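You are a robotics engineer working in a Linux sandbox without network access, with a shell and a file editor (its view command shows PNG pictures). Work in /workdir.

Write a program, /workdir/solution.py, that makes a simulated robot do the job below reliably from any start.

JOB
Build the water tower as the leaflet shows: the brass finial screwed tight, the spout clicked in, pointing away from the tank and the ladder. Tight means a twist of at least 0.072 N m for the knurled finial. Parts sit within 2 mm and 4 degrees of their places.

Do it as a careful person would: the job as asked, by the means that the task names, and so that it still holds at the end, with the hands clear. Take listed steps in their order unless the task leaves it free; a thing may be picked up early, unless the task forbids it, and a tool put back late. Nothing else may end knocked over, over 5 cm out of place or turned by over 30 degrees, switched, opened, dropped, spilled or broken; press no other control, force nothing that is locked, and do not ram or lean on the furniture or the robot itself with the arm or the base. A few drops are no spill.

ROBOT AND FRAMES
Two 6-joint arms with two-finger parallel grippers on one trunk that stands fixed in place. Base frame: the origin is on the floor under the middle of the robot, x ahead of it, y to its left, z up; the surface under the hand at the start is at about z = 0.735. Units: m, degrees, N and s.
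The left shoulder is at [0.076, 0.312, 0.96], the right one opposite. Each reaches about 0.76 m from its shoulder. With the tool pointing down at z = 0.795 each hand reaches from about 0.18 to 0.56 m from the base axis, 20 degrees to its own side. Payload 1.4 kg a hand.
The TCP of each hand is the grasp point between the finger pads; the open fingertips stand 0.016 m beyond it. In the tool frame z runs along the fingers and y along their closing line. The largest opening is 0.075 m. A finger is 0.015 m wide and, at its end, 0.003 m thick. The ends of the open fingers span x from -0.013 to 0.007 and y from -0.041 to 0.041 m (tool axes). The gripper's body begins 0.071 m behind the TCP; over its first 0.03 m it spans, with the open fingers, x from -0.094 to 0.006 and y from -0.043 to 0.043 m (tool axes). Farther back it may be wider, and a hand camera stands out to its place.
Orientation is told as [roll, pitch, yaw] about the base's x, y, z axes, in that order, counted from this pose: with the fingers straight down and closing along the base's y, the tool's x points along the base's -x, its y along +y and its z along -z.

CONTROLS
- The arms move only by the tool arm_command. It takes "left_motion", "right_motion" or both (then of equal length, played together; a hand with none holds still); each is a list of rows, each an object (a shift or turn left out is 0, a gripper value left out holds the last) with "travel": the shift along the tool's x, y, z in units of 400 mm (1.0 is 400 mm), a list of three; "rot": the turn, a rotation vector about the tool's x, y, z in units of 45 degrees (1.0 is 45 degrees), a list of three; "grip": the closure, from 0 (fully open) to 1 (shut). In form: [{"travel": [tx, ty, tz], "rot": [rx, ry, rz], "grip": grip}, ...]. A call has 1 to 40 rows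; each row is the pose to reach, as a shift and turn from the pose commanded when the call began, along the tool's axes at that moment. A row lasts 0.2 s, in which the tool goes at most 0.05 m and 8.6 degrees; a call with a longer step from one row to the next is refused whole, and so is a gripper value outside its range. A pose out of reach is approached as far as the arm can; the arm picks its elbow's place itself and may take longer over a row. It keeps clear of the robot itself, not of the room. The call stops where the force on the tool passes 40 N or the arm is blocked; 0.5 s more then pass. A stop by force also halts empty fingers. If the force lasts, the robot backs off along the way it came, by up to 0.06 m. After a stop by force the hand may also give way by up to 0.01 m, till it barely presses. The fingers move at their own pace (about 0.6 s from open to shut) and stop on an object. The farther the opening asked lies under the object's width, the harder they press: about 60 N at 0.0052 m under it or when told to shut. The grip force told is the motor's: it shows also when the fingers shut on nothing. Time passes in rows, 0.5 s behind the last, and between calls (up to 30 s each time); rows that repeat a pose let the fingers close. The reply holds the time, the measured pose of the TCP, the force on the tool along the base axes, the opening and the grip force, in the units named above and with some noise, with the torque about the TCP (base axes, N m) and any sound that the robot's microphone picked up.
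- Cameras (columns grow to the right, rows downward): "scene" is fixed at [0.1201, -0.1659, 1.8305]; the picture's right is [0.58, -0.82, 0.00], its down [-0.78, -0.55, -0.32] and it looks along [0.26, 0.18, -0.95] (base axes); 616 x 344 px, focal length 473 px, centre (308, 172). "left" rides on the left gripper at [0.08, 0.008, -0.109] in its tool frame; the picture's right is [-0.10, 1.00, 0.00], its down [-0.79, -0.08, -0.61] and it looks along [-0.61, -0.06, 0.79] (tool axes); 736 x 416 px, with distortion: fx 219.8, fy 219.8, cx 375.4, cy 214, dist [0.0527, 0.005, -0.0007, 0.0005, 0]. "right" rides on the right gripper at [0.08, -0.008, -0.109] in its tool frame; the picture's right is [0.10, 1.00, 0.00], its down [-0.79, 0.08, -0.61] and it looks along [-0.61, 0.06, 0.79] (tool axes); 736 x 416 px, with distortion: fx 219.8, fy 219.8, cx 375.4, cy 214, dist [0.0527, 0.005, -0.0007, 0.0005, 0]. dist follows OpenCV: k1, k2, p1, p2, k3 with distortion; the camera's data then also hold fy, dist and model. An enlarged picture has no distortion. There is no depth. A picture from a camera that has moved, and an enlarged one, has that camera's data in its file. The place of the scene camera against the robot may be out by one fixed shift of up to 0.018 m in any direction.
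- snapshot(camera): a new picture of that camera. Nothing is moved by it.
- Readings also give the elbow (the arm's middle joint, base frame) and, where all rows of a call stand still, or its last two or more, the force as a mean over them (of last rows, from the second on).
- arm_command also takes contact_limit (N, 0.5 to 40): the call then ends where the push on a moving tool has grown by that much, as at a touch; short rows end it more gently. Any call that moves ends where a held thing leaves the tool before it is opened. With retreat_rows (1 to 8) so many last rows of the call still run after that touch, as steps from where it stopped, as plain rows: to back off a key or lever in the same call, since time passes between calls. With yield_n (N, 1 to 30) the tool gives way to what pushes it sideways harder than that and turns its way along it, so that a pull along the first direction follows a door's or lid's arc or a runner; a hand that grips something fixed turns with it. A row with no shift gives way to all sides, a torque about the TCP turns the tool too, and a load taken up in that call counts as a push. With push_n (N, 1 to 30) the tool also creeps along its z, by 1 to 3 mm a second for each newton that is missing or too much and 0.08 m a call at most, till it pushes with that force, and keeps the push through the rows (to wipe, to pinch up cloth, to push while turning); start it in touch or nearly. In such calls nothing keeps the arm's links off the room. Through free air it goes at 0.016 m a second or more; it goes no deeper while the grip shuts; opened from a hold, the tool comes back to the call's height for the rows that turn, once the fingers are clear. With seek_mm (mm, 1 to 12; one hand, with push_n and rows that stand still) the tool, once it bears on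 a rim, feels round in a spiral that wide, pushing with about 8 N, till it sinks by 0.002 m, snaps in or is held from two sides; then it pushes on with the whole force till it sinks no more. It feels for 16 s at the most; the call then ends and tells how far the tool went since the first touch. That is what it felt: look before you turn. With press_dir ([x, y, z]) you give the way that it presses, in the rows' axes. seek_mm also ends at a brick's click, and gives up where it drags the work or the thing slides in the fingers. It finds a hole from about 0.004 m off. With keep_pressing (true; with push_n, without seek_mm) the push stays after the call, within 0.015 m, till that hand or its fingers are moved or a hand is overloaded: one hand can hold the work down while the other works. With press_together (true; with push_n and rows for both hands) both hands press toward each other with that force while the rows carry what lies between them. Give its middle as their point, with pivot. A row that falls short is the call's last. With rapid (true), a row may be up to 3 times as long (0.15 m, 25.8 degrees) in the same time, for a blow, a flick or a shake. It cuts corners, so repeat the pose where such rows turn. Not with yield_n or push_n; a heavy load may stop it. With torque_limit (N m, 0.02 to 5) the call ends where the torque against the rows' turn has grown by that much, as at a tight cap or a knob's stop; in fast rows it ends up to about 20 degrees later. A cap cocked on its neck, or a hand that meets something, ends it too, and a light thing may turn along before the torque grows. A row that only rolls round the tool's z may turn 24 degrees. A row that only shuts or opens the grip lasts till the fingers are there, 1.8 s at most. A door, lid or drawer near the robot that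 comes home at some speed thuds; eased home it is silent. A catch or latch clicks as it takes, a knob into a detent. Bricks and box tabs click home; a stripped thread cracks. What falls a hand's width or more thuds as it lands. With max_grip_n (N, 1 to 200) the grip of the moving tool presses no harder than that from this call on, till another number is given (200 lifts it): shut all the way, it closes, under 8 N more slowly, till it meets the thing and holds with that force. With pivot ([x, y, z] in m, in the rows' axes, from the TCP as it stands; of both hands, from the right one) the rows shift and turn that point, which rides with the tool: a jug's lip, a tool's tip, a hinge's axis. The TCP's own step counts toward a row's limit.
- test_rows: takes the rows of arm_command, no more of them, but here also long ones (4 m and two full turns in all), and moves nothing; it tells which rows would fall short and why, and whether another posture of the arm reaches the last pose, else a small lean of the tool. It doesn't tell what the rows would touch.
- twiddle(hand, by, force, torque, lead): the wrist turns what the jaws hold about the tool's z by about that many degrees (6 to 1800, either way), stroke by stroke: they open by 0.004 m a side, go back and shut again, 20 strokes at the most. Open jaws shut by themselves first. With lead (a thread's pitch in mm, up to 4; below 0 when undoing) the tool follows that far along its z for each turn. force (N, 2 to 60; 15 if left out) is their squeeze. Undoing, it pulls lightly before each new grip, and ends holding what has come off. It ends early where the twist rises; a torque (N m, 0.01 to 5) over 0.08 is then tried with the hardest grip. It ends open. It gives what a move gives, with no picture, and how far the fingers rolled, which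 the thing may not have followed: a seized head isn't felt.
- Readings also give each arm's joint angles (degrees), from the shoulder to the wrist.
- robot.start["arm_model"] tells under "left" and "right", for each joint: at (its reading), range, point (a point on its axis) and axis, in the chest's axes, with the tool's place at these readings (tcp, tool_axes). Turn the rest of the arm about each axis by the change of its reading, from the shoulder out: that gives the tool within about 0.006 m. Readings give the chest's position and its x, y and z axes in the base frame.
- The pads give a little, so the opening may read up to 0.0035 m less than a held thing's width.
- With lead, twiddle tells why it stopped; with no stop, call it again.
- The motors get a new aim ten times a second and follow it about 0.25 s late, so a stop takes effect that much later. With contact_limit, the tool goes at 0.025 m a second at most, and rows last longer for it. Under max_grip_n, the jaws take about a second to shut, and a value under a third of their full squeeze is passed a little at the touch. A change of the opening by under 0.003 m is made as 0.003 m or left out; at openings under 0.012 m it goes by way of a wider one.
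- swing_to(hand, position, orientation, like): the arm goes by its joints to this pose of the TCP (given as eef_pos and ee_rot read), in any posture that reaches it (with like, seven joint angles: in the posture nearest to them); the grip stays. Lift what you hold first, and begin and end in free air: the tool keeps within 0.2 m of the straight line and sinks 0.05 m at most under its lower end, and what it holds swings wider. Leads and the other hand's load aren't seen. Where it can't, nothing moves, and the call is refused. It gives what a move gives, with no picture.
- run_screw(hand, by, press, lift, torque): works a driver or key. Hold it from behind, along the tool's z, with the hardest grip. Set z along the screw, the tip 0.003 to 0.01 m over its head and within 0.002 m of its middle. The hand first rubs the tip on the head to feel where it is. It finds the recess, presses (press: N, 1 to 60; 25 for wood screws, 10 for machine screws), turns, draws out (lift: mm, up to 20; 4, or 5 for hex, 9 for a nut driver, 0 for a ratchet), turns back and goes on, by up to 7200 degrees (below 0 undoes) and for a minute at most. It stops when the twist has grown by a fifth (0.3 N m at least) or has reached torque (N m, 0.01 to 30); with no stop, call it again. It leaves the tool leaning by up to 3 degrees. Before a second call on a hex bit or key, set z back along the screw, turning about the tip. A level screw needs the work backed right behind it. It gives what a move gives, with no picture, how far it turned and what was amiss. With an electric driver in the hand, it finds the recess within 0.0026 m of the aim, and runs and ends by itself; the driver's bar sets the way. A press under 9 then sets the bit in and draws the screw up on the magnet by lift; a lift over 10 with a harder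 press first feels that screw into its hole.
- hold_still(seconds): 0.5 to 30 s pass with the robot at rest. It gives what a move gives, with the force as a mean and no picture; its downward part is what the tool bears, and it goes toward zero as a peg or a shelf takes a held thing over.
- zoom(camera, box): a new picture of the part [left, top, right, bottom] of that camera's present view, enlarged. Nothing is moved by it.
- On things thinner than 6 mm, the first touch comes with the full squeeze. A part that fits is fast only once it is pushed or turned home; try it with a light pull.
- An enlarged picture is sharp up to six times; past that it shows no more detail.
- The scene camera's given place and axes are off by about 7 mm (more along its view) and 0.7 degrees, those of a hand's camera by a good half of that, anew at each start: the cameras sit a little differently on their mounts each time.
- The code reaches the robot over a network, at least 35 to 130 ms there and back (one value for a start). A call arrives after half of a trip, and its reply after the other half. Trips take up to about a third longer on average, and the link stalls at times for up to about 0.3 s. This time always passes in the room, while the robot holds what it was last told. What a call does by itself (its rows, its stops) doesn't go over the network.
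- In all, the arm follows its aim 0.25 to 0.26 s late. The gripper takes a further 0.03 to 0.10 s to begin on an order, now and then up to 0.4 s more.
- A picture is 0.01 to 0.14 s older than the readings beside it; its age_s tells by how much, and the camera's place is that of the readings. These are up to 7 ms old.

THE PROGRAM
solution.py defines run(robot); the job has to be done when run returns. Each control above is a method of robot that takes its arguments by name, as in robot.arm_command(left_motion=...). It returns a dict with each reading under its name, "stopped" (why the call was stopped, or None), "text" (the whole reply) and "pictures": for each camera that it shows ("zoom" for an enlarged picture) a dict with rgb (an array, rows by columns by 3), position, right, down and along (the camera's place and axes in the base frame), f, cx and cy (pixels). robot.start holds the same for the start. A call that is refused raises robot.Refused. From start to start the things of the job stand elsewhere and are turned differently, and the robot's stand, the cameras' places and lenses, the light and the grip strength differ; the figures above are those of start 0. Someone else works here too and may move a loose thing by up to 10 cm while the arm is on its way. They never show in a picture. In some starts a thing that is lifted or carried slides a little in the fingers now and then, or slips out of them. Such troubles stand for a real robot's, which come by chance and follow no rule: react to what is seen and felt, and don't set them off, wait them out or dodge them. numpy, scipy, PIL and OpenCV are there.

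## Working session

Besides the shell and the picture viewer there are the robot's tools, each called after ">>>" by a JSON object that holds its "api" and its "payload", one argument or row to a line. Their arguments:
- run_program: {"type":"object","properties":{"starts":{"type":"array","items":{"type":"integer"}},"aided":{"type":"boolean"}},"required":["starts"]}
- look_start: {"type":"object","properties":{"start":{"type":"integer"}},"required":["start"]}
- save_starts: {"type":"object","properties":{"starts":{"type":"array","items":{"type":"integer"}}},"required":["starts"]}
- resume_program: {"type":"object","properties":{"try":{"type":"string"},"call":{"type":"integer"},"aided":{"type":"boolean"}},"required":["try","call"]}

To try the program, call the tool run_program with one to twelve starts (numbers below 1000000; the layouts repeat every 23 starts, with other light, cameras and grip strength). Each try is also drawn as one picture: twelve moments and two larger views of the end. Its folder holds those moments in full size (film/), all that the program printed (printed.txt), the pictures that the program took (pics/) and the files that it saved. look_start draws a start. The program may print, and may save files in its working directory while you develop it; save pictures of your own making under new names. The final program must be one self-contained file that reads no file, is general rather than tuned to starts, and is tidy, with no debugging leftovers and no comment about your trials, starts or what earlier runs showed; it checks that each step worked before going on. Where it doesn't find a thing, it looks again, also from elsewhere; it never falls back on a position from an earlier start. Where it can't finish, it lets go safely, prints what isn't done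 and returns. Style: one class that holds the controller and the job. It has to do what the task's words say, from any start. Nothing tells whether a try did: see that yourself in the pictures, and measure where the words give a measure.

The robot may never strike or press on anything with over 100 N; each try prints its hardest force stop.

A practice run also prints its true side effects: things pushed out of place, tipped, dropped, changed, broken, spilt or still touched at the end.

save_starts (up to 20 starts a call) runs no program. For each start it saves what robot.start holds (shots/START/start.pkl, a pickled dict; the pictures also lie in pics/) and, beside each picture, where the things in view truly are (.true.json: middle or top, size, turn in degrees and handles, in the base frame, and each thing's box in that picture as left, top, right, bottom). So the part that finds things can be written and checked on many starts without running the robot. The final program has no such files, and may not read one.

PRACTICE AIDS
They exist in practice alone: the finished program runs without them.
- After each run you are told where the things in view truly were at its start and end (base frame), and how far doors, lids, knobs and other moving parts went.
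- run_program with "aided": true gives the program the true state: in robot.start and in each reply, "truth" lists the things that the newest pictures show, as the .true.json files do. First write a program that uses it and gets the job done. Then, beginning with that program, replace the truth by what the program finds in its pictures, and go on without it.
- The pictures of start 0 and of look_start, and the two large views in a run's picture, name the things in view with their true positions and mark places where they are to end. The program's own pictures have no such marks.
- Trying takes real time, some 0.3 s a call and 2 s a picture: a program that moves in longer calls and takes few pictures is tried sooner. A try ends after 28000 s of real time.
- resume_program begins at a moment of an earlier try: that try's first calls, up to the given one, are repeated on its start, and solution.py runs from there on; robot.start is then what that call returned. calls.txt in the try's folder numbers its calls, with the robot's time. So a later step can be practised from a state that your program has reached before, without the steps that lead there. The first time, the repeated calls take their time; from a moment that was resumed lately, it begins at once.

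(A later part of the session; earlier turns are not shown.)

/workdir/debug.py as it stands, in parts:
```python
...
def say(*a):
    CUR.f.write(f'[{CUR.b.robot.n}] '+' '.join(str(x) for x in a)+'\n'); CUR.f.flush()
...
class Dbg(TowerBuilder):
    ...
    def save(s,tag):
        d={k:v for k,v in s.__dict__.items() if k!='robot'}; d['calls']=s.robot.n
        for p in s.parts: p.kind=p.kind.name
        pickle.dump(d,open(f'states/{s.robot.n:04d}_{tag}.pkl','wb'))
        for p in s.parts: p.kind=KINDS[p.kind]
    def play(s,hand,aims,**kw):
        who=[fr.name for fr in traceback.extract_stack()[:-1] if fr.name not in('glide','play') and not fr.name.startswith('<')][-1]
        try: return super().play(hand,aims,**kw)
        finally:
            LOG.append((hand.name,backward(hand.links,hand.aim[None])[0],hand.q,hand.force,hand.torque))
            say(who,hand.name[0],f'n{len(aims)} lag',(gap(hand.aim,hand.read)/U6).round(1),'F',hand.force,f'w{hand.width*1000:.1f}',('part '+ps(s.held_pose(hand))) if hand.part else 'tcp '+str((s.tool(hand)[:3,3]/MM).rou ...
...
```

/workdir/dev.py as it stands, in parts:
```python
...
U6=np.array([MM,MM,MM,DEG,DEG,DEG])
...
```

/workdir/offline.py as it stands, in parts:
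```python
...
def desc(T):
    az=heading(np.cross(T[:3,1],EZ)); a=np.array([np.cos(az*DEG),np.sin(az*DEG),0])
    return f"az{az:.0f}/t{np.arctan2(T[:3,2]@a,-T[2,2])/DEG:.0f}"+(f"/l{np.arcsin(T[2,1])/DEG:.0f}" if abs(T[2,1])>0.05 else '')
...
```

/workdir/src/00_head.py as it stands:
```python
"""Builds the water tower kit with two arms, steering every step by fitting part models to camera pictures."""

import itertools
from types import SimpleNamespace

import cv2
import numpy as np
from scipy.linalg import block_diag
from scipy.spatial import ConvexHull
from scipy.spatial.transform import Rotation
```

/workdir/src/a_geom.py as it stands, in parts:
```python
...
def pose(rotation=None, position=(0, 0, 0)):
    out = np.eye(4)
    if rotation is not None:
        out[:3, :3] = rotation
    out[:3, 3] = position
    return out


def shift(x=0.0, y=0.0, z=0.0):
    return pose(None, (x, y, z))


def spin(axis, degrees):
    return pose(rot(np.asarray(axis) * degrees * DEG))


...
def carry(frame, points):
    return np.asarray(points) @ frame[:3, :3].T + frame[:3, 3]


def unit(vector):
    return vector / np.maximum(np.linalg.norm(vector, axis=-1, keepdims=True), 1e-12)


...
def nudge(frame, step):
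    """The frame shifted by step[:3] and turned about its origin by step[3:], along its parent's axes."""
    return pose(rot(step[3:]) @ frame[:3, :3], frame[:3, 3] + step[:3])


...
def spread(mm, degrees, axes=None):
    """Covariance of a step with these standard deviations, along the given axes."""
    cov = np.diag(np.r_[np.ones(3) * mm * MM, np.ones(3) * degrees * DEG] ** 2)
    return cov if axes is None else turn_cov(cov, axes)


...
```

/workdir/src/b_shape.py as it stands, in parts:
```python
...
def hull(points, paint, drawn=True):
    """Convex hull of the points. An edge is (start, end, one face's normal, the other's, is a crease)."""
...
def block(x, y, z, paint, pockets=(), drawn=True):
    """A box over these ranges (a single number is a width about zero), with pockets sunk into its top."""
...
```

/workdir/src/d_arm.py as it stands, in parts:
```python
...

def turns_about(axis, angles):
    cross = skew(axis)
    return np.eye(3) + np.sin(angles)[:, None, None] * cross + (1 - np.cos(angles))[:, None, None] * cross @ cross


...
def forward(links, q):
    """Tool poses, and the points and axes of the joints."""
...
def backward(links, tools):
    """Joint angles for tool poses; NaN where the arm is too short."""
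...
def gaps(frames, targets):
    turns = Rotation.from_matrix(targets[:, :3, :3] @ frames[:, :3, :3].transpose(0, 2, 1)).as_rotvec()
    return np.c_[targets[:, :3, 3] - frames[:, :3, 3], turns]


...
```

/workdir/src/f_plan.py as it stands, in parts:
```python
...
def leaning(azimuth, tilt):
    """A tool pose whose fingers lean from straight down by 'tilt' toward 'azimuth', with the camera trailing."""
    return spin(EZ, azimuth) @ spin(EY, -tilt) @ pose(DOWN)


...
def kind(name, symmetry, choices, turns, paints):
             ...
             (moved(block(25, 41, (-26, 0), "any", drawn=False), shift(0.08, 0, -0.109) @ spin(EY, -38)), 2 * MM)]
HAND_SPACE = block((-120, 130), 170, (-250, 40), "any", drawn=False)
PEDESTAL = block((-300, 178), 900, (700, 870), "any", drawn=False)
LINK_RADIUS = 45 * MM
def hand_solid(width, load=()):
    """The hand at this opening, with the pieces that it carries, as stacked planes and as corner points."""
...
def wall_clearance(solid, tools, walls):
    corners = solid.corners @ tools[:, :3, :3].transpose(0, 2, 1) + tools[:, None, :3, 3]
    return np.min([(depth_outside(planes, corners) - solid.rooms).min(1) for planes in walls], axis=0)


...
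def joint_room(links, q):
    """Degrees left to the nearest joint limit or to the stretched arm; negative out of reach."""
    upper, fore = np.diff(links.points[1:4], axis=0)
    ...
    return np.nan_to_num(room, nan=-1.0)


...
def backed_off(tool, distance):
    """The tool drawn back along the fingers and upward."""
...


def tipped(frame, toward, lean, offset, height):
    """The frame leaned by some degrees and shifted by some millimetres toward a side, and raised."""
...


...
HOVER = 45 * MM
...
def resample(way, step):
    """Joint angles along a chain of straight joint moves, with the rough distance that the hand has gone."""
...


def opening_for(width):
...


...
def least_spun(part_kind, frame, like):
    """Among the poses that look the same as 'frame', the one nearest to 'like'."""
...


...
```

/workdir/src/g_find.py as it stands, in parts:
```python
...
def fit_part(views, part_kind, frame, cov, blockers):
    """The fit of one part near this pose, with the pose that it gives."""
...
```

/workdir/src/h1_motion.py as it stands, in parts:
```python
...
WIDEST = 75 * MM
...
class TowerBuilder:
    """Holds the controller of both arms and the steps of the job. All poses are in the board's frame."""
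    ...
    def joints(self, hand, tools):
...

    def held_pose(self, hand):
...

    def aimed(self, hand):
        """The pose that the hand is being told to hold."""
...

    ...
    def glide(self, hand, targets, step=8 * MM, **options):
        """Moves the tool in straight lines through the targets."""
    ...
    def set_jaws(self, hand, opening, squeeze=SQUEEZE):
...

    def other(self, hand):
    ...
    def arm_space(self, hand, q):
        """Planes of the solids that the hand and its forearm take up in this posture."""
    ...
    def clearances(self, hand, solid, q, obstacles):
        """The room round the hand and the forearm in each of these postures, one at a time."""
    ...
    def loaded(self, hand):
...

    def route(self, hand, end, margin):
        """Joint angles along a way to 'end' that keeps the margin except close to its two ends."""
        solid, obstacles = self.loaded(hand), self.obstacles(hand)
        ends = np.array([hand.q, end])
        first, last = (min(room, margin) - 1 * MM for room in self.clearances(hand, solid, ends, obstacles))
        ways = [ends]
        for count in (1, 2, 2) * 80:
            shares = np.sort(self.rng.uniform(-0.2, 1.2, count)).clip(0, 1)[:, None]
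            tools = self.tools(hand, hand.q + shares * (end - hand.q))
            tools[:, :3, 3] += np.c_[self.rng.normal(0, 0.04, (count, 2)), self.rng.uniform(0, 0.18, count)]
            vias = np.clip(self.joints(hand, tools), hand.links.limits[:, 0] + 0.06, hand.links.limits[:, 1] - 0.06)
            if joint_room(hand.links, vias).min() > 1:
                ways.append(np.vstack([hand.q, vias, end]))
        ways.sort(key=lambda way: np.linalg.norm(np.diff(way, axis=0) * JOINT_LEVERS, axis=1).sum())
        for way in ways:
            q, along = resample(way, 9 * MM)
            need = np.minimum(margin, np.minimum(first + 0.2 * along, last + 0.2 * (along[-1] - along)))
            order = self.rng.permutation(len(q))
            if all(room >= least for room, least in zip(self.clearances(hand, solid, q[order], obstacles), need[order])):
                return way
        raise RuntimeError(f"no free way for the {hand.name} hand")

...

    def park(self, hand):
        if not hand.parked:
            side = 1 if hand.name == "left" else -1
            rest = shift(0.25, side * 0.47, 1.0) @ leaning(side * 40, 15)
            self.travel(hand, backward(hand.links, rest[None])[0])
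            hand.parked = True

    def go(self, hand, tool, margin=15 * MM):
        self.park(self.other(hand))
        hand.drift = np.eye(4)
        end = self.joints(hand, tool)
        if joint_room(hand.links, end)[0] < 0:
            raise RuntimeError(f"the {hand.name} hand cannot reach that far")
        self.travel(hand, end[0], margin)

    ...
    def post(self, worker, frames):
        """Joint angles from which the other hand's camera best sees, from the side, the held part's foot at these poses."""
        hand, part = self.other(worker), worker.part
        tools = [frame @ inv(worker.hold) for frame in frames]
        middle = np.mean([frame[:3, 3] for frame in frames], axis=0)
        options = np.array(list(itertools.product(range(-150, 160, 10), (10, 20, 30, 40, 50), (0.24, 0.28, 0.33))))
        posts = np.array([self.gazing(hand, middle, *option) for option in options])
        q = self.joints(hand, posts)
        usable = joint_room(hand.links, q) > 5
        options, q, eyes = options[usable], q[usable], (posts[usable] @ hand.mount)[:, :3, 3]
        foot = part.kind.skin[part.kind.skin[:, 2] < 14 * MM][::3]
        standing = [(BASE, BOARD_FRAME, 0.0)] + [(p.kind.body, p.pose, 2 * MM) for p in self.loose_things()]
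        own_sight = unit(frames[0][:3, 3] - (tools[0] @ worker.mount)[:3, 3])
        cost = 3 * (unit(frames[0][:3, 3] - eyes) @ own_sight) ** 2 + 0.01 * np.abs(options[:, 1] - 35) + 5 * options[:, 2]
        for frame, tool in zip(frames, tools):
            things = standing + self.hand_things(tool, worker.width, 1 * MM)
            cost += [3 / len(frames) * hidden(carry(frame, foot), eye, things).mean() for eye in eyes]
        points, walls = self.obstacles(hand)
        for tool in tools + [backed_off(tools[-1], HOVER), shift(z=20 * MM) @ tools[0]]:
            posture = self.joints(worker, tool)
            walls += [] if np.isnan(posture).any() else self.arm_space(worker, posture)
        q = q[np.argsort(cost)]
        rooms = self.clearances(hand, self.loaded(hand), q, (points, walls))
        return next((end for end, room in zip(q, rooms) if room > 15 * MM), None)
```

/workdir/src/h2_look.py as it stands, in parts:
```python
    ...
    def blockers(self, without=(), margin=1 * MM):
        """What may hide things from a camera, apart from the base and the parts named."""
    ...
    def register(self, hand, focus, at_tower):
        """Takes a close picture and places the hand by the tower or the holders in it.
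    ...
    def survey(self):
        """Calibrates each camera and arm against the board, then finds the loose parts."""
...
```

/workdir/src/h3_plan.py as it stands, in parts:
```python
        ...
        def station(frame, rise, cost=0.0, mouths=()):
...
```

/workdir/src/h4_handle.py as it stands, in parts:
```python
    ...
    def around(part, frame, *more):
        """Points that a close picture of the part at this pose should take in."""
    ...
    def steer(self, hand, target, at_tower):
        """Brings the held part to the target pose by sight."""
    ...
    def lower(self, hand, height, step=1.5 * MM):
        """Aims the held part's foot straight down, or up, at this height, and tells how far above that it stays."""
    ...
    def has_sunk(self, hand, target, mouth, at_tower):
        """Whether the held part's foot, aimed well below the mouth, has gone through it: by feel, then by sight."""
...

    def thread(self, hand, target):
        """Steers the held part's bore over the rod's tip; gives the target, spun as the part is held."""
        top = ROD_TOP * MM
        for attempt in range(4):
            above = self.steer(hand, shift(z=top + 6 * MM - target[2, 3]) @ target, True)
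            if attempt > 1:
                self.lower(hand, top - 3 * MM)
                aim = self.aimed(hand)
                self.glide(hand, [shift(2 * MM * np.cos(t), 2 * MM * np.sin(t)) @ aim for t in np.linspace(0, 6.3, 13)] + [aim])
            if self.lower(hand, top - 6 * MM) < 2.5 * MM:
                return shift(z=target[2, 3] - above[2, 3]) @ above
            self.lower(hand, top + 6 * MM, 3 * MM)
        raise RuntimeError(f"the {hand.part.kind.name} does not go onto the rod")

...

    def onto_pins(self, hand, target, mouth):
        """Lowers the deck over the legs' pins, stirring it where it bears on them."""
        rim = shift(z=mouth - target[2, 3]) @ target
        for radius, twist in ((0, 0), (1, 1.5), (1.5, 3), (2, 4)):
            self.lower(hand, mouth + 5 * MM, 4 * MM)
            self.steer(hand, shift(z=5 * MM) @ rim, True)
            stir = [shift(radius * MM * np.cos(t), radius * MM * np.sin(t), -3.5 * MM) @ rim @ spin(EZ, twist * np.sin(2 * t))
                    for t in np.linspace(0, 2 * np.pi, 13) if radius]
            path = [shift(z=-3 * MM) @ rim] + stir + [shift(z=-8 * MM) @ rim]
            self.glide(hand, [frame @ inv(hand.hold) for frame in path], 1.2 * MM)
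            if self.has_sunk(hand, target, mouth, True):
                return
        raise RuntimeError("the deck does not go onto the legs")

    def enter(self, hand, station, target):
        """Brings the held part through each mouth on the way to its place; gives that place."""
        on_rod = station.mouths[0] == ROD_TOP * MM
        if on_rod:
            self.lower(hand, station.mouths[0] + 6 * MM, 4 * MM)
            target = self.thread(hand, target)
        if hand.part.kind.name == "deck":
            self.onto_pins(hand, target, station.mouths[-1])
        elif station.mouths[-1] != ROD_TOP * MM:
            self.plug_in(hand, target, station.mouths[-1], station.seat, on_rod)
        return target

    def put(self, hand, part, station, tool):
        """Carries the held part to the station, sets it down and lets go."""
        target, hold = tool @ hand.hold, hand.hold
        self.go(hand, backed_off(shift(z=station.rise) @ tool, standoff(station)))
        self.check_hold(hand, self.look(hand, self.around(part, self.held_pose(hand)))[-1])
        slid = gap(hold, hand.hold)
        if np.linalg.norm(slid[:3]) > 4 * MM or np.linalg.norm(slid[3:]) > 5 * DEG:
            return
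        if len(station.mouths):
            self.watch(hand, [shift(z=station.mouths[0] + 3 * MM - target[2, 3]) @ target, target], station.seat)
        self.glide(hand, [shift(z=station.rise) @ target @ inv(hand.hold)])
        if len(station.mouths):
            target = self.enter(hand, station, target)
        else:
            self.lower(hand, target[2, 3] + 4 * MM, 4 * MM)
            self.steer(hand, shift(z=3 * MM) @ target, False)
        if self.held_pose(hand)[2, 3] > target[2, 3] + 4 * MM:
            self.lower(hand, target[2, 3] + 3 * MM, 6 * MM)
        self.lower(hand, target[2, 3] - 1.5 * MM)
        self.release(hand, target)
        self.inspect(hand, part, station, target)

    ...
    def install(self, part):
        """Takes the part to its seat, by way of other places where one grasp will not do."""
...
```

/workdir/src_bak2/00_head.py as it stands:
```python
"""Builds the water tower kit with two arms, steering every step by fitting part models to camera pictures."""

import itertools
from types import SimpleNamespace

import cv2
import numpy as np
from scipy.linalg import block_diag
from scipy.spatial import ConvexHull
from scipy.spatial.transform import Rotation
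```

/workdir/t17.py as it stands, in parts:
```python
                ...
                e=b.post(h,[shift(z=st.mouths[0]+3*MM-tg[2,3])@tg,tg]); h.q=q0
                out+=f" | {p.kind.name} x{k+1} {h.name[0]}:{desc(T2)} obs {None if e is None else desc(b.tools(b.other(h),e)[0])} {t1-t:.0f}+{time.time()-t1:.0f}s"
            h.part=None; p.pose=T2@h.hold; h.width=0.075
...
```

View /workdir/view/a.png

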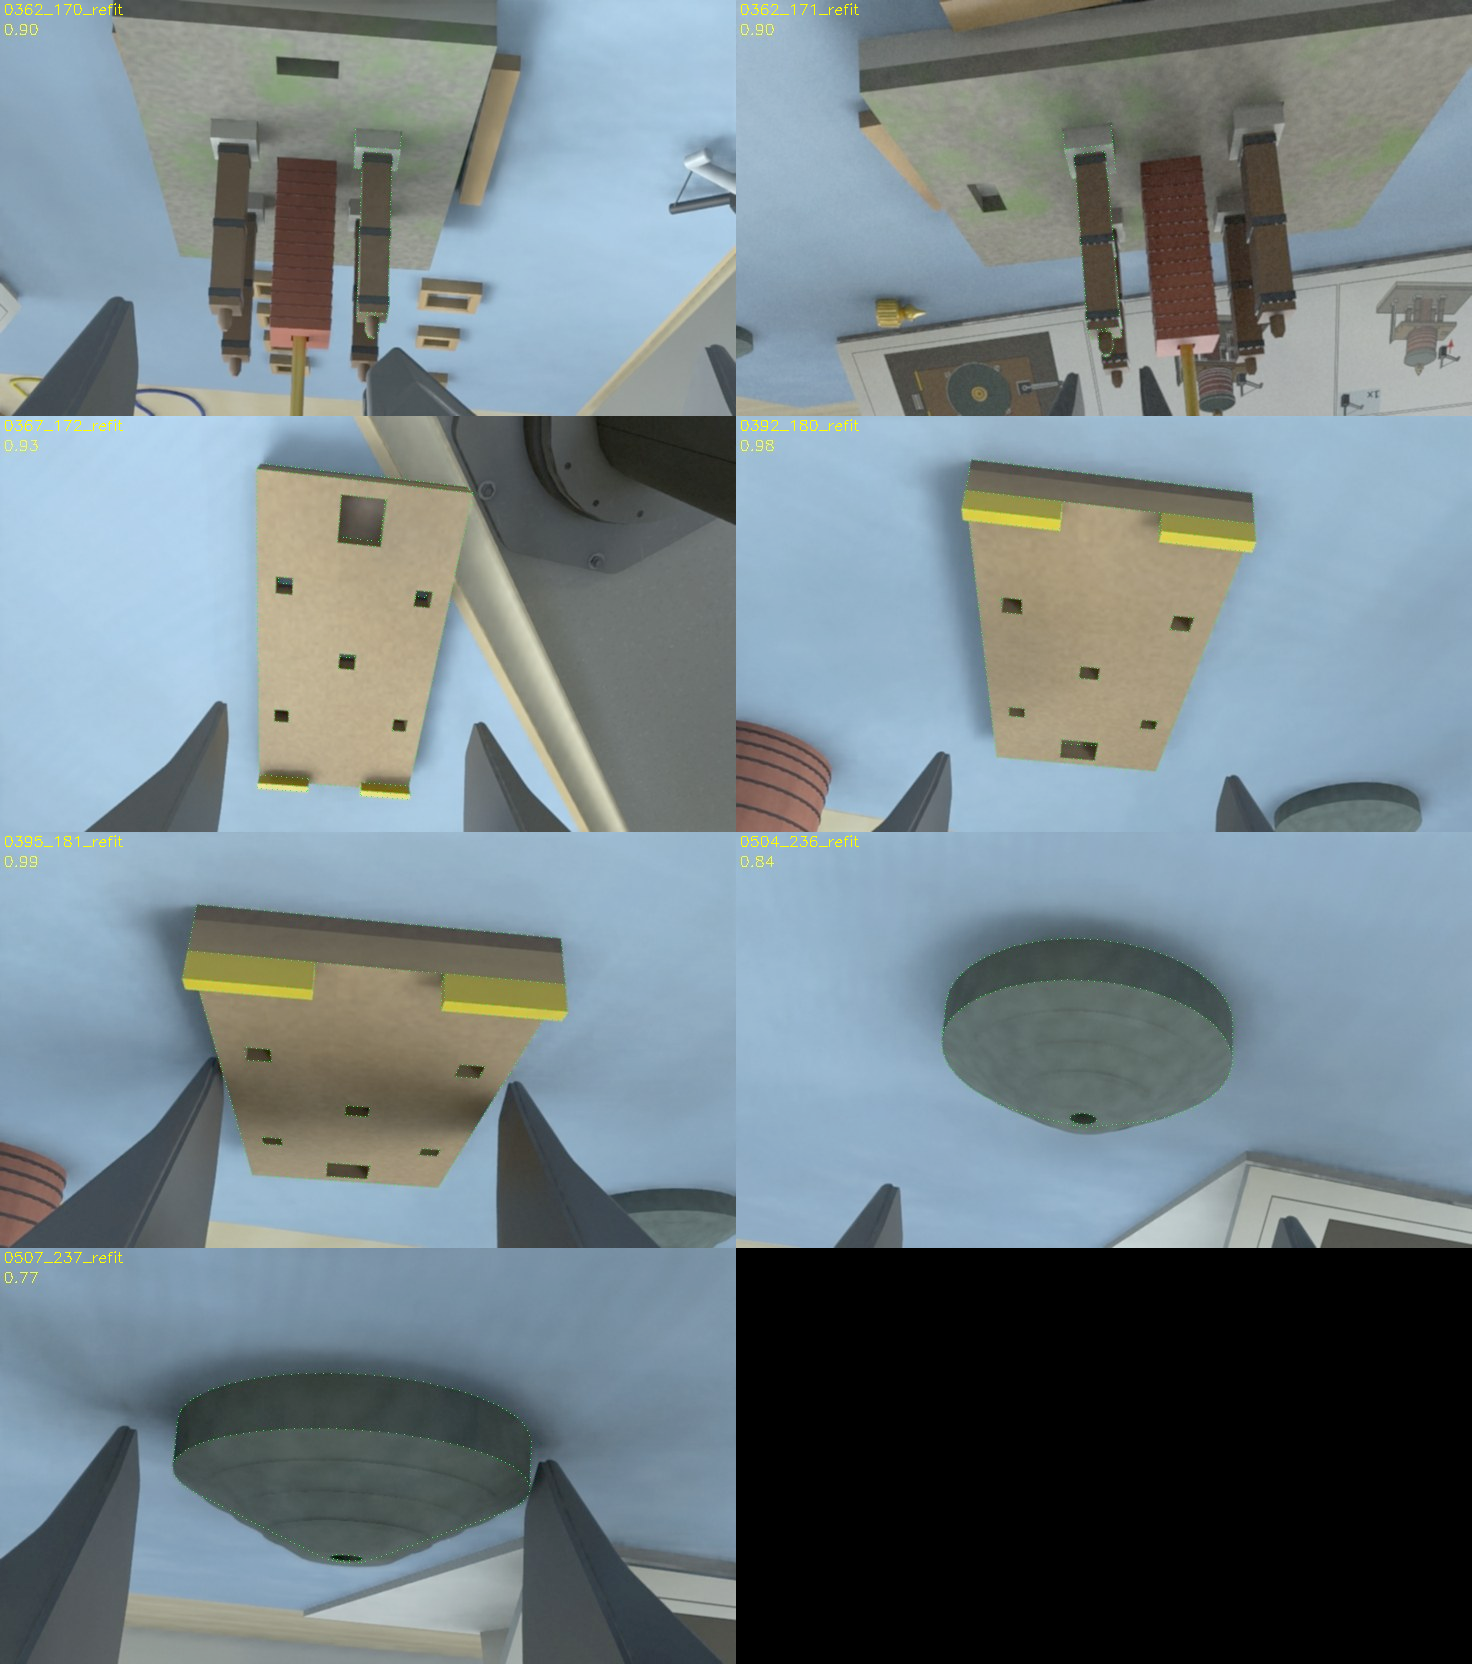

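```bash
cd /workdir && ls runs/013_start8/states | tr '\n' ' ' && cat > t20.py <<'EOF'
from debug import *
def load(f):
    b=TowerBuilder.__new__(TowerBuilder); b.__dict__.update(pickle.load(open(f,'rb')))
    for p in b.parts: p.kind=KINDS[p.kind]
    return b
if __name__=='__main__':
  for f,hn,foot,lag,F in [('0515_plan_roof','right',shift(0,0,.156)@spin(EZ,15),[7.9,4.8,10.2,1.5,-2.2,-.1],[1.4,-.1,8.6]),
                        ('0515_plan_roof','right',shift(0,0,.156)@spin(EZ,15),[2.9,2,6.5,.7,-1,-.3],[-.8,-.7,4.5]),
                        ('0272_plan_leg','left',shift(-.021,.023,.012),[5.7,-1.5,6.3,0,-1.5,.5],[-2.8,-1.1,6.7]),
                        ('0272_plan_leg','left',shift(-.021,.023,.012),[3,0,5.7,-.1,-1.5,.4],[-5.7,4.8,7.3]),
                        ('0097_plan_shaft','right',shift(0,0,.012)@spin(EZ,-90),[1.8,-.7,5.8,-.5,-1,-.5],[-11,-1.7,10.2]),
                        ('0375_plan_deck','right',shift(-.027,-.216,0)@spin(EZ,-165),[-.7,1,3.8,.1,.5,0],[-.9,.5,10.8])]:
    b=load(f'runs/013_start8/states/{f}.pkl'); h=b.hands[hn]
    q=b.joints(h,foot@inv(h.hold)); T,P,A=forward(h.links,q); T,P,A=T[0],P[0],A[0]
    J=np.c_[np.cross(A,T[:3,3]-P),A].T
    dq=np.linalg.solve(J,np.array(lag)*U6); ft=(T@h.hold)[:3,3]
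    Jf=np.cross(A,ft-P).T
    print(f,desc(T),'dq',(dq/DEG).round(2),'tau',(Jf.T@F).round(2))
    print('   ',*[ (lambda d:(d/d[2]).round(2))(Jf@(np.array([1,1,1,r,r,r])*(Jf.T@EZ))) for r in (1,2,4,8)])
EOF
python3 t20.py
```

```text
0081_plan_shaft.pkl 0097_plan_shaft.pkl 0158_plan_leg.pkl 0173_plan_leg.pkl 0210_plan_leg.pkl 0226_plan_leg.pkl 0259_plan_leg.pkl 0272_plan_leg.pkl 0313_plan_leg.pkl 0327_plan_leg.pkl 0362_plan_deck.pkl 0375_plan_deck.pkl 0387_plan_deck.pkl 0403_plan_deck.pkl 0459_plan_tank.pkl 0471_plan_tank.pkl 0499_plan_roof.pkl 0515_plan_roof.pkl 0577_end.pkl 0515_plan_roof az29/t42/l4 dq [-0.06 -0.37 -0.49 -1.8   0.07 -0.  ] tau [-0.44 -4.14 -3.59 -1.43  0.17 -0.01]
    [0.36 0.25 1.  ] [0.4  0.29 1.  ] [0.48 0.34 1.  ] [0.6  0.43 1.  ]
0515_plan_roof az29/t42/l4 dq [ 0.05 -0.43 -0.29 -0.49  0.24  0.26] tau [-0.05 -2.08 -1.39 -0.39  0.02  0.  ]
    [0.36 0.25 1.  ] [0.4  0.29 1.  ] [0.48 0.34 1.  ] [0.6  0.43 1.  ]
0272_plan_leg az0/t52 dq [ 0.01 -0.09 -0.63 -0.53  1.17 -0.44] tau [ 1.28 -2.9  -1.61 -0.63 -0.06  0.09]
    [ 0.51 -0.52  1.  ] [ 0.55 -0.53  1.  ] [ 0.63 -0.53  1.  ] [ 0.73 -0.55  1.  ]
0272_plan_leg az0/t52 dq [ 0.11 -0.49  0.33 -1.15  1.12 -0.39] tau [-0.09 -1.95  0.77  0.69  0.63 -0.29]
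    [ 0.51 -0.52  1.  ] [ 0.55 -0.53  1.  ] [ 0.63 -0.53  1.  ] [ 0.73 -0.55  1.  ]
0097_plan_shaft az-1/t56/l5 dq [ 0.2  -0.55 -0.09  0.07  1.23 -0.38] tau [ 2.52 -3.02  0.5   0.45 -0.2  -0.07]
    [0.54 0.49 1.  ] [0.58 0.5  1.  ] [0.64 0.51 1.  ] [0.73 0.53 1.  ]
0375_plan_deck az102/t2 dq [ 0.07 -0.32 -0.61  1.38 -0.23  0.08] tau [ 0.25 -3.73 -1.82  0.11  0.27  0.02]
    [0.94 0.22 1.  ] [0.96 0.18 1.  ] [0.98 0.11 1.  ] [ 1.03 -0.04  1.  ]
```

```bash
cd /workdir && ls runs/*/plays.pkl && cat > t21.py <<'EOF'
from t20 import *
f=sys.argv[1]
L=pickle.load(open(f+'/plays.pkl','rb')); b=load(sorted(glob.glob(f+'/states/*'))[-1])
rows=[]
for n,qa,q,F,Tq in L:
    h=b.hands[n]; T,P,A=forward(h.links,q); T,P,A=T[0],P[0],A[0]
    J=np.c_[np.cross(A,T[:3,3]-P),A]
    rows.append(np.r_[(q-qa)/DEG,J@np.r_[F,Tq]])
R=np.array(rows); R=R[np.isfinite(R).all(1)]
im=np.full((520,1200,3),255,np.uint8)
for j in range(6):
    x,y=R[:,j],R[:,6+j]; sx=np.abs(x).max(); sy=np.abs(y).max(); ox,oy=200+400*(j%3),130+260*(j//3)
    cv2.line(im,(ox-190,oy),(ox+190,oy),(200,200,200)); cv2.line(im,(ox,oy-120),(ox,oy+120),(200,200,200))
    for k,(a,c) in enumerate(zip(x,y)): cv2.circle(im,(int(ox+185*a/sx),int(oy-115*c/sy)),2,(int(255*k/len(x)),0,int(255-255*k/len(x))),-1)
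    cv2.putText(im,f'j{j+1} {sx:.2f}deg {sy:.2f}Nm',(ox-190,oy-110),0,0.5,(0,0,0))
cv2.imwrite('view/a.png',im)
EOF
python3 t21.py runs/012_start3
```

```text
runs/012_start3/plays.pkl
```

View /workdir/view/a.png

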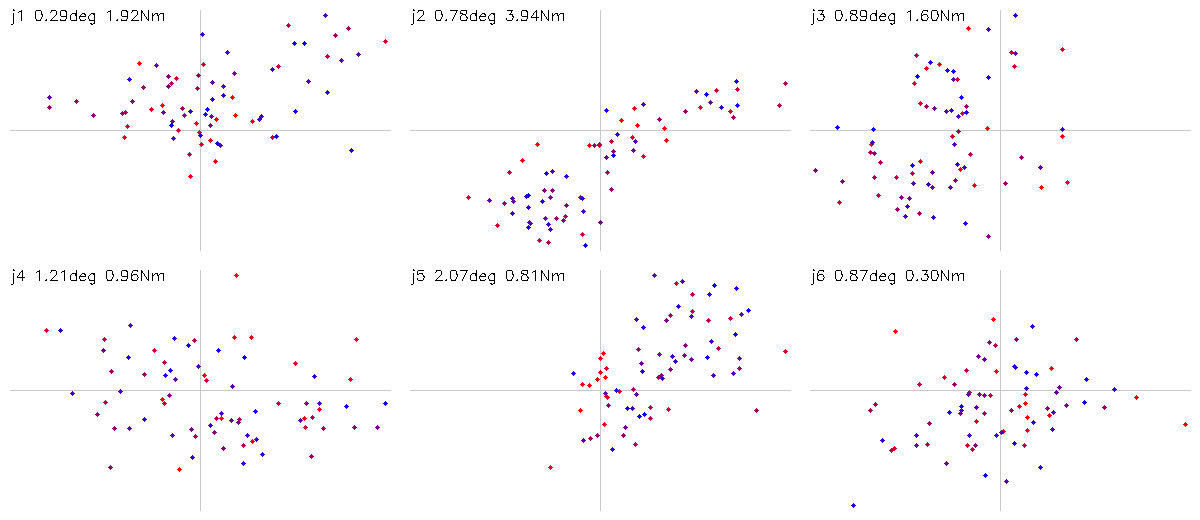

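```bash
cd /workdir && python3 - <<'EOF'
s=open('src/h4_handle.py').read()
a=s.index('    def thread(self'); b=s.index('    def onto_pins(self')
new='''    def bear(self, hand, path, step=1.2 * MM):
        """Moves the held part through (pose, force) pairs, aiming past each as far as the joints give to that force."""
        frames, forces = (np.array(column, float) for column in zip(*path))
        q = self.joints(hand, frames @ inv(hand.hold))
        tools, points, axes = forward(hand.links, q)
        levers = np.cross(axes, (tools @ hand.hold)[:, None, :3, 3] - points)
        self.glide(hand, self.tools(hand, q + np.einsum("njk,nk->nj", levers, forces) / STIFFNESS), step)

    def slide_down(self, hand, target, height):
        """Threads the held part down the rod in short stages, easing it where it catches; gives the target as spun."""
        level = (ROD_TOP + 6) * MM
        for attempt in range(7):
            self.lower(hand, level, 3 * MM)
            aside = self.rng.normal(0, 0.7 * MM, 2) * (attempt > 2)
            self.steer(hand, shift(*aside, level - target[2, 3]) @ target, True)
            target = least_spun(hand.part.kind, target, self.held_pose(hand))
            while level > height:
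                stage, before = (4.5 if level > (ROD_TOP - 20) * MM else 9) * MM, self.held_pose(hand)[2, 3]
                level = max(level - stage, height)
                if self.lower(hand, level, 3 * MM) > 3.5 * MM and before - self.held_pose(hand)[2, 3] < 0.45 * stage:
                    break
            else:
                return target
            level = self.held_pose(hand)[2, 3] + 7 * MM
        raise RuntimeError(f"the {hand.part.kind.name} does not slide down the rod")

    def leans(self, hand, target, most):
        """The foot's four corners, farthest from the wrist first, each with how far the part can lean toward it."""
        corners = carry(pose(target[:3, :3]), list(itertools.product((1, -1), (1, -1), (0,))))
        solid, obstacles, options = hand_solid(hand.width), self.obstacles(hand), most * np.array([1, 0.75, 0.5])
        for corner in corners[np.argsort(-corners @ self.tool(hand)[:3, 2])]:
            q = self.joints(hand, [tipped(target, corner, lean, 0.5, 4) @ inv(hand.hold) for lean in options])
            fine = [lean for lean, end in zip(options, q) if joint_room(hand.links, end[None])[0] > 1
                    and next(self.clearances(hand, solid, end[None], obstacles)) > 0]
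            yield corner, fine[0] if fine else 0.35 * most

    def slide_in(self, hand, rim, corner, lean, back=1.5, push=1.0, side=3.0, press=4.0):
        """Leans a square foot, slides its lowest corner into that corner of the socket, and rights it."""
        down = -press * EZ
        self.bear(hand, [(tipped(rim, corner, lean, -back, 3), 0 * EZ), (tipped(rim, corner, lean, -back, 0), down),
                         (tipped(rim, corner, lean, -back / 2, 0), down + side * corner),
                         (tipped(rim, corner, lean, push, -0.7), down + side * corner),
                         (tipped(rim, corner, lean / 2, push / 2, -2), down + side / 2 * corner),
                         (tipped(rim, corner, 0, 0, -4), down)])

    def plug_in(self, hand, target, mouth, at_tower, on_rod):
        """Works a square foot into its socket, by one corner after another."""
        rim = shift(z=mouth - target[2, 3]) @ target
        for corner, lean in list(self.leans(hand, target, 1.2 if on_rod else 4.0)) * 2:
            self.lower(hand, mouth + 5 * MM, 4 * MM)
            self.steer(hand, shift(z=5 * MM) @ rim, at_tower)
            self.slide_in(hand, rim, corner, lean, 0.6 if on_rod else 1.5)
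            if self.has_sunk(hand, target, mouth, at_tower):
                return
        raise RuntimeError(f"the {hand.part.kind.name} does not go into its socket")

'''
s=s[:a]+new+s[b:]
s=s.replace('''            self.lower(hand, station.mouths[0] + 6 * MM, 4 * MM)
            target = self.thread(hand, target)
''','''            target = self.slide_down(hand, target, (target[2, 3] if len(station.mouths) == 1 else station.mouths[1]) + 5 * MM)
''')
s=s.replace('''        if self.held_pose(hand)[2, 3] > target[2, 3] + 4 * MM:
            self.lower(hand, target[2, 3] + 3 * MM, 6 * MM)
''','')
open('src/h4_handle.py','w').write(s)

s=open('src/d_arm.py').read()
s=s.replace('''

def turns_about''','''
STIFFNESS = np.array([400, 400, 300, 45, 30, 30])


def turns_about''',1).replace(")\n\nSTIFFNESS",")\nSTIFFNESS")
open('src/d_arm.py','w').write(s)

s=open('src/h1_motion.py').read()
a=s.index('    def route(self'); b=s.index('    def park(self')
new='''    def way_out(self, hand, solid, q, obstacles):
        """A posture a short straight move from this one where the hand has more room, or the posture itself."""
        tool, here = self.tools(hand, q)[0], next(self.clearances(hand, solid, q[None], obstacles))
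        back = unit(np.cross(EZ, tool[:3, 1]))
        best, most = q, here + 2 * MM
        for slope in np.arange(-20, 111, 26) * DEG if here < 18 * MM else ():
            steps = np.outer((8, 16, 24, 32), np.cos(slope) * back + np.sin(slope) * EZ) * MM
            way = self.joints(hand, [shift(*step) @ tool for step in steps])
            rooms = list(self.clearances(hand, solid, way, obstacles)) if joint_room(hand.links, way).min() > 1 else [-1]
            if min(rooms) > here - 1 * MM and rooms[-1] > most:
                best, most = way[-1], rooms[-1]
        return best

    def route(self, hand, end, margin):
        """Joint angles along a way to 'end' that keeps the margin except close to its two ends."""
        solid, obstacles = self.loaded(hand), self.obstacles(hand)
        ends = np.array([self.way_out(hand, solid, q, obstacles) for q in (hand.q, end)])
        first, last = (min(room, margin) - 1 * MM for room in self.clearances(hand, solid, ends, obstacles))
        ways = [ends]
        for count in (1, 2, 2) * 80:
            shares = np.sort(self.rng.uniform(-0.2, 1.2, count)).clip(0, 1)[:, None]
            tools = self.tools(hand, ends[0] + shares * (ends[1] - ends[0]))
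            tools[:, :3, 3] += np.c_[self.rng.normal(0, 0.04, (count, 2)), self.rng.uniform(0, 0.18, count)]
            vias = np.clip(self.joints(hand, tools), hand.links.limits[:, 0] + 0.06, hand.links.limits[:, 1] - 0.06)
            if joint_room(hand.links, vias).min() > 1:
                ways.append(np.vstack([ends[0], vias, ends[1]]))
        ways.sort(key=lambda way: np.linalg.norm(np.diff(way, axis=0) * JOINT_LEVERS, axis=1).sum())
        for way in ways:
            q, along = resample(way, 9 * MM)
            need = np.minimum(margin, np.minimum(first + 0.2 * along, last + 0.2 * (along[-1] - along)))
            order = self.rng.permutation(len(q))
            if all(room >= least for room, least in zip(self.clearances(hand, solid, q[order], obstacles), need[order])):
                q = resample(np.vstack([hand.q, way, end]), 1 * MM)[0]
                rooms = list(self.clearances(hand, solid, q[::8], obstacles))
                return q, minimum_filter1d(np.repeat(rooms, 8)[:len(q)], 50)
        raise RuntimeError(f"no free way for the {hand.name} hand")

    def travel(self, hand, end, margin=18 * MM):
        """Moves the arm to these joint angles round whatever stands in the way, slowly where there is little room."""
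        q, rooms = self.route(hand, end, margin)
        aims, hand.drift = forward(hand.links, q)[0], np.eye(4)
        steps = np.linalg.norm(gaps(aims[:-1], aims[1:]).reshape(-1, 2, 3), axis=2) / (34 * MM, 6.5 * DEG)
        clock = np.r_[0, np.cumsum(steps.max(1) / np.clip(rooms[1:] / (20 * MM), 0.5, 1) ** 2)]
        ticks = np.r_[np.cumsum([0.3, 0.6]), np.arange(1.8, clock[-1] - 1.1, 0.9), clock[-1] - np.array([1.1, 0.5, 0.15, 0, 0])]
        self.play(hand, aims[np.searchsorted(clock, np.sort(ticks.clip(0, clock[-1])))])
        hand.aim = nudge(hand.aim, 0.3 * gap(hand.aim, hand.read))

'''
s=s[:a]+new+s[b:]
s=s.replace('''    def go(self, hand, tool, margin=15 * MM):
        self.park(self.other(hand))
        hand.drift = np.eye(4)
        end = self.joints(hand, tool)
''','''    def go(self, hand, tool):
        self.park(self.other(hand))
        end = self.joints(hand, hand.drift @ tool)
''').replace("self.travel(hand, end[0], margin)","self.travel(hand, end[0])")
open('src/h1_motion.py','w').write(s)
s=open('src/00_head.py').read()
s=s.replace("from scipy.spatial import ConvexHull","from scipy.ndimage import minimum_filter1d\nfrom scipy.spatial import ConvexHull")
open('src/00_head.py','w').write(s)
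EOF
cat > exp2.py <<'EOF'
from debug import *
class Exp(Dbg):
    def seen_z(s,h,target):
        w=s.other(h); part=h.part
        v,_=s.register(w,s.around(part,target),True)
        f=fit_part([v],part.kind,shift(z=2.5*MM)@target,spread((0.6,0.6,3),(1,1,2)),s.blockers([part])+[(BASE,BOARD_FRAME,0.0)])
        return f.pose[2,3]/MM
    def cage(s,h,target,rim,ry,rx):
        s.lower(h,14*MM); s.set_jaws(h,21*MM); out=[]
        aim=s.aimed(h); side=aim[:3,1]; ahead=np.cross(side,EZ)
        for k in range(5):
            z=s.seen_z(h,target)
            if z<10: break
            s.glide(h,[shift(*(ry*np.sin(t)*side+rx*(-1)**k*np.cos(t)*ahead)*MM)@aim for t in np.linspace(0,2*np.pi,13)]+[aim],1.2*MM)
        else: k=9
        s.glide(h,[shift(z=(z-14)*MM)@aim]); s.set_jaws(h,0)
        return k
    def plug_in(s,h,target,mouth,at_tower,on_rod):
        rim=shift(z=mouth-target[2,3])@target
        if s.count.get(h.part.kind.name): return super().plug_in(h,target,mouth,at_tower,on_rod)
        s.count[h.part.kind.name]=1
        V=[('cage',3.0,2.0),(1.2,0.6,1.0,3,4),(2.0,0.8,1.2,4,4)] if on_rod else [(4,1.5,1.0,3,4),(4,1.5,0.5,2,3)]
        res={v:[] for v in V}; cs=list(s.leans(h,target,4.0)); print(h.name,desc(s.tool(h)),[(c[:2].round(),l) for c,l in cs])
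        for r in range(4):
            for v in V:
                s.lower(h,mouth+5*MM,4*MM); s.steer(h,shift(z=5*MM)@rim,True)
                if v[0]=='cage': res[v].append(s.cage(h,target,rim,*v[1:]))
                else:
                    c,l=cs[r%2 if on_rod else r]
                    s.slide_in(h,rim,c,v[0] if on_rod else l,*v[1:]); z=s.held_pose(h)[2,3]/MM; F=h.force
                    s.glide(h,[s.tool(h)]); res[v].append(f'{z:.1f}/{s.seen_z(h,target):.1f}/F{np.linalg.norm(F):.0f}')
                say('TRIAL',v,res[v][-1])
        for v in V: print(v,*res[v])
        return super().plug_in(h,target,mouth,at_tower,on_rod)
EOF
cat > solution.py <<'EOF'
import sys; sys.path.insert(0,'/workdir')
from exp2 import *
def run(robot):
    b=Exp(robot); b.count={}
    try:
        if not hasattr(b,'calls'): b.survey()
        for p in b.parts[:2]: b.install(p)
    except Exception: traceback.print_exc(limit=-3,file=sys.stdout)
    b.save('end')
EOF
cat > t22.py <<'EOF'
from t20 import *
b=load(glob.glob('runs/013_start3/states/*end.pkl')[0]); h=b.hands['right']
rest = shift(0.25, -0.47, 1.0) @ leaning(-40, 15); t=time.time()
q,r=b.route(h,backward(h.links,rest[None])[0],0.018); print(len(q),time.time()-t,(r[::25]*1000).round(), (b.tools(h,q[:150:25])[:,:3,3]*1000).round())
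EOF
python3 t22.py
```

```text
942 0.6563873291015625 [-8. -8. -5. -2.  6. 13. 19. 19. 22. 39. 53. 67. 81. 71. 71. 74. 79. 84. 88. 92. 97. 20. 20. 20. 20. 20. 20. 20. 20. 20. 20. 20. 20. 20. 20. 20. 20. 20.] [[-23.  -1.  85.]
 [-38.  -1.  79.]
 [-53.  -2.  74.]
 [-53. -18.  79.]
 [-54. -34.  84.]
 [-55. -49.  88.]]
```

```bash
cd /workdir && python3 - <<'EOF'
s=open('src/f_plan.py').read()
s=s.replace('''HAND_SPACE = block((-120, 130), 170, (-250, 40), "any", drawn=False)
''','''HAND_SPACE = hull([(x, side * y, z) for xs, y, z in (((-22, 18), 52, 28), ((-106, 115), 74, -62), ((-106, 115), 60, -160),
                                                      ((-95, 10), 55, -250)) for x in xs for side in (-1, 1)], "any", drawn=False)
''')
open('src/f_plan.py','w').write(s)
s=open('src/h1_motion.py').read()
a=s.index('        points, walls = self.obstacles(hand)\n        for tool in tools + [backed_off')
s=s[:a]+'''        work = self.joints(worker, tools + [backed_off(tools[-1], HOVER), shift(z=20 * MM) @ tools[0]])
        work = np.vstack([work[~np.isnan(work).any(1)], worker.q])
        points, walls = self.obstacles(hand)
        walls += [planes for posture in work for planes in self.arm_space(worker, posture)]
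        q = q[np.argsort(cost)]
        for end, room in zip(q, self.clearances(hand, hand_solid(WIDEST), q, (points, walls))):
            if room > 20 * MM and wall_clearance(hand_solid(WIDEST), self.tools(worker, work), self.arm_space(hand, end)).min() > 20 * MM:
                return end
'''
open('src/h1_motion.py','w').write(s)
EOF
python3 t22.py; python3 t17.py "[0,3]" | cut -c1-600
```

```text
900 0.40862059593200684 [ 4.  4. 16. 21. 21. 21. 29. 46. 80. 85. 89. 94. 87. 87. 90. 94. 99. 20. 20. 20. 20. 20. 20. 20. 20. 20. 20. 20. 20. 20. 20. 20. 20. 20. 20. 20.] [[-23.  -1.  85.]
 [-37.  -1.  87.]
 [-51.  -1.  88.]
 [-48. -15.  92.]
 [-39. -33.  96.]
 [-32. -52. 101.]]
0 [ 0.415 -0.12 ]  | shaft x1 r:az-0/t55 obs az-90/t50 1+0s | leg x1 l:az-90/t45 obs az100/t30 3+1s | leg x1 r:az90/t45 obs az-110/t40 2+0s | leg x1 l:az0/t50 obs az90/t50 2+1s | leg x1 l:az-0/t55 obs az80/t50 1+1s | deck x1 r:az90/t20 obs None 0+0s | tank x1 r:az30/t30 obs None 2+0s | roof x1 r:az15/t20 obs None 1+0s
3 [ 0.515 -0.02 ]  | shaft x1 r:az-0/t60 obs az-90/t50 1+0s | leg x1 l:az-90/t45 obs az90/t30 1+0s | leg x2 r:az90/t55 obs az10/t50 21+0s | leg x1 l:az0/t50 obs az90/t50 1+0s | leg x1 l:az0/t45 obs az90/t40 1+1s | deck x2 r:az90/t40 obs az-90/t50 2+0s | tank x1 r:az30/t50 obs None 1+0s | roof x1 r:az30/t30 obs None 0+0s
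```

```bash
cd /workdir && python3 - <<'EOF'
s=open('src/h1_motion.py').read()
s=s.replace('''        q = q[np.argsort(cost)]
        for end, room in zip(q, self.clearances(hand, hand_solid(WIDEST), q, (points, walls))):
            if room > 20 * MM and wall_clearance(hand_solid(WIDEST), self.tools(worker, work), self.arm_space(hand, end)).min() > 20 * MM:
                return end
''','''        q, solid, tools = q[np.argsort(cost)], hand_solid(opening_for(worker.span)), self.tools(worker, work)
        for end, room in zip(q, self.clearances(hand, hand_solid(WIDEST), q, (points, walls))):
            if room > 15 * MM and wall_clearance(solid, tools, self.arm_space(hand, end)).min() > 15 * MM:
                return end
''').replace("(10, 20, 30, 40, 50), (0.24, 0.28, 0.33))","range(10, 70, 10), (0.24, 0.28, 0.32, 0.37))")
open('src/h1_motion.py','w').write(s)
s=open('t17.py').read()
s=s.replace("else desc(b.tools(b.other(h),e)[0])}","else desc(b.tools(b.other(h),e)[0])+' d%.0f'%(1000*np.linalg.norm((b.tools(b.other(h),e)[0]@b.other(h).mount)[:3,3]-tg[:3,3]))}")
open('t17.py','w').write(s)
EOF
python3 t17.py "[0,3]" | cut -c1-600
```

```text
0 [ 0.415 -0.12 ]  | shaft x1 r:az-0/t55 obs az-90/t50 d313 1+1s | leg x1 l:az-90/t45 obs az0/t40 d322 3+1s | leg x1 r:az90/t45 obs az0/t40 d322 2+1s | leg x1 l:az0/t50 obs az90/t50 d281 2+1s | leg x1 l:az-0/t55 obs az90/t40 d322 2+1s | deck x1 r:az90/t20 obs az0/t50 d297 0+1s | tank x1 r:az30/t30 obs az-50/t60 d289 2+1s | roof x1 r:az15/t20 obs az-70/t60 d283 2+0s
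3 [ 0.515 -0.02 ]  | shaft x1 r:az-0/t60 obs az-90/t50 d313 1+0s | leg x1 l:az-90/t45 obs az-0/t40 d322 1+1s | leg x2 r:az90/t55 obs az0/t50 d282 21+1s | leg x1 l:az0/t50 obs az90/t50 d281 1+1s | leg x1 l:az0/t45 obs az100/t40 d282 1+1s | deck x2 r:az90/t40 obs az0/t60 d290 2+1s | tank x1 r:az30/t50 obs az-70/t60 d249 1+0s | roof x1 r:az30/t30 obs az-70/t60 d243 0+0s
```

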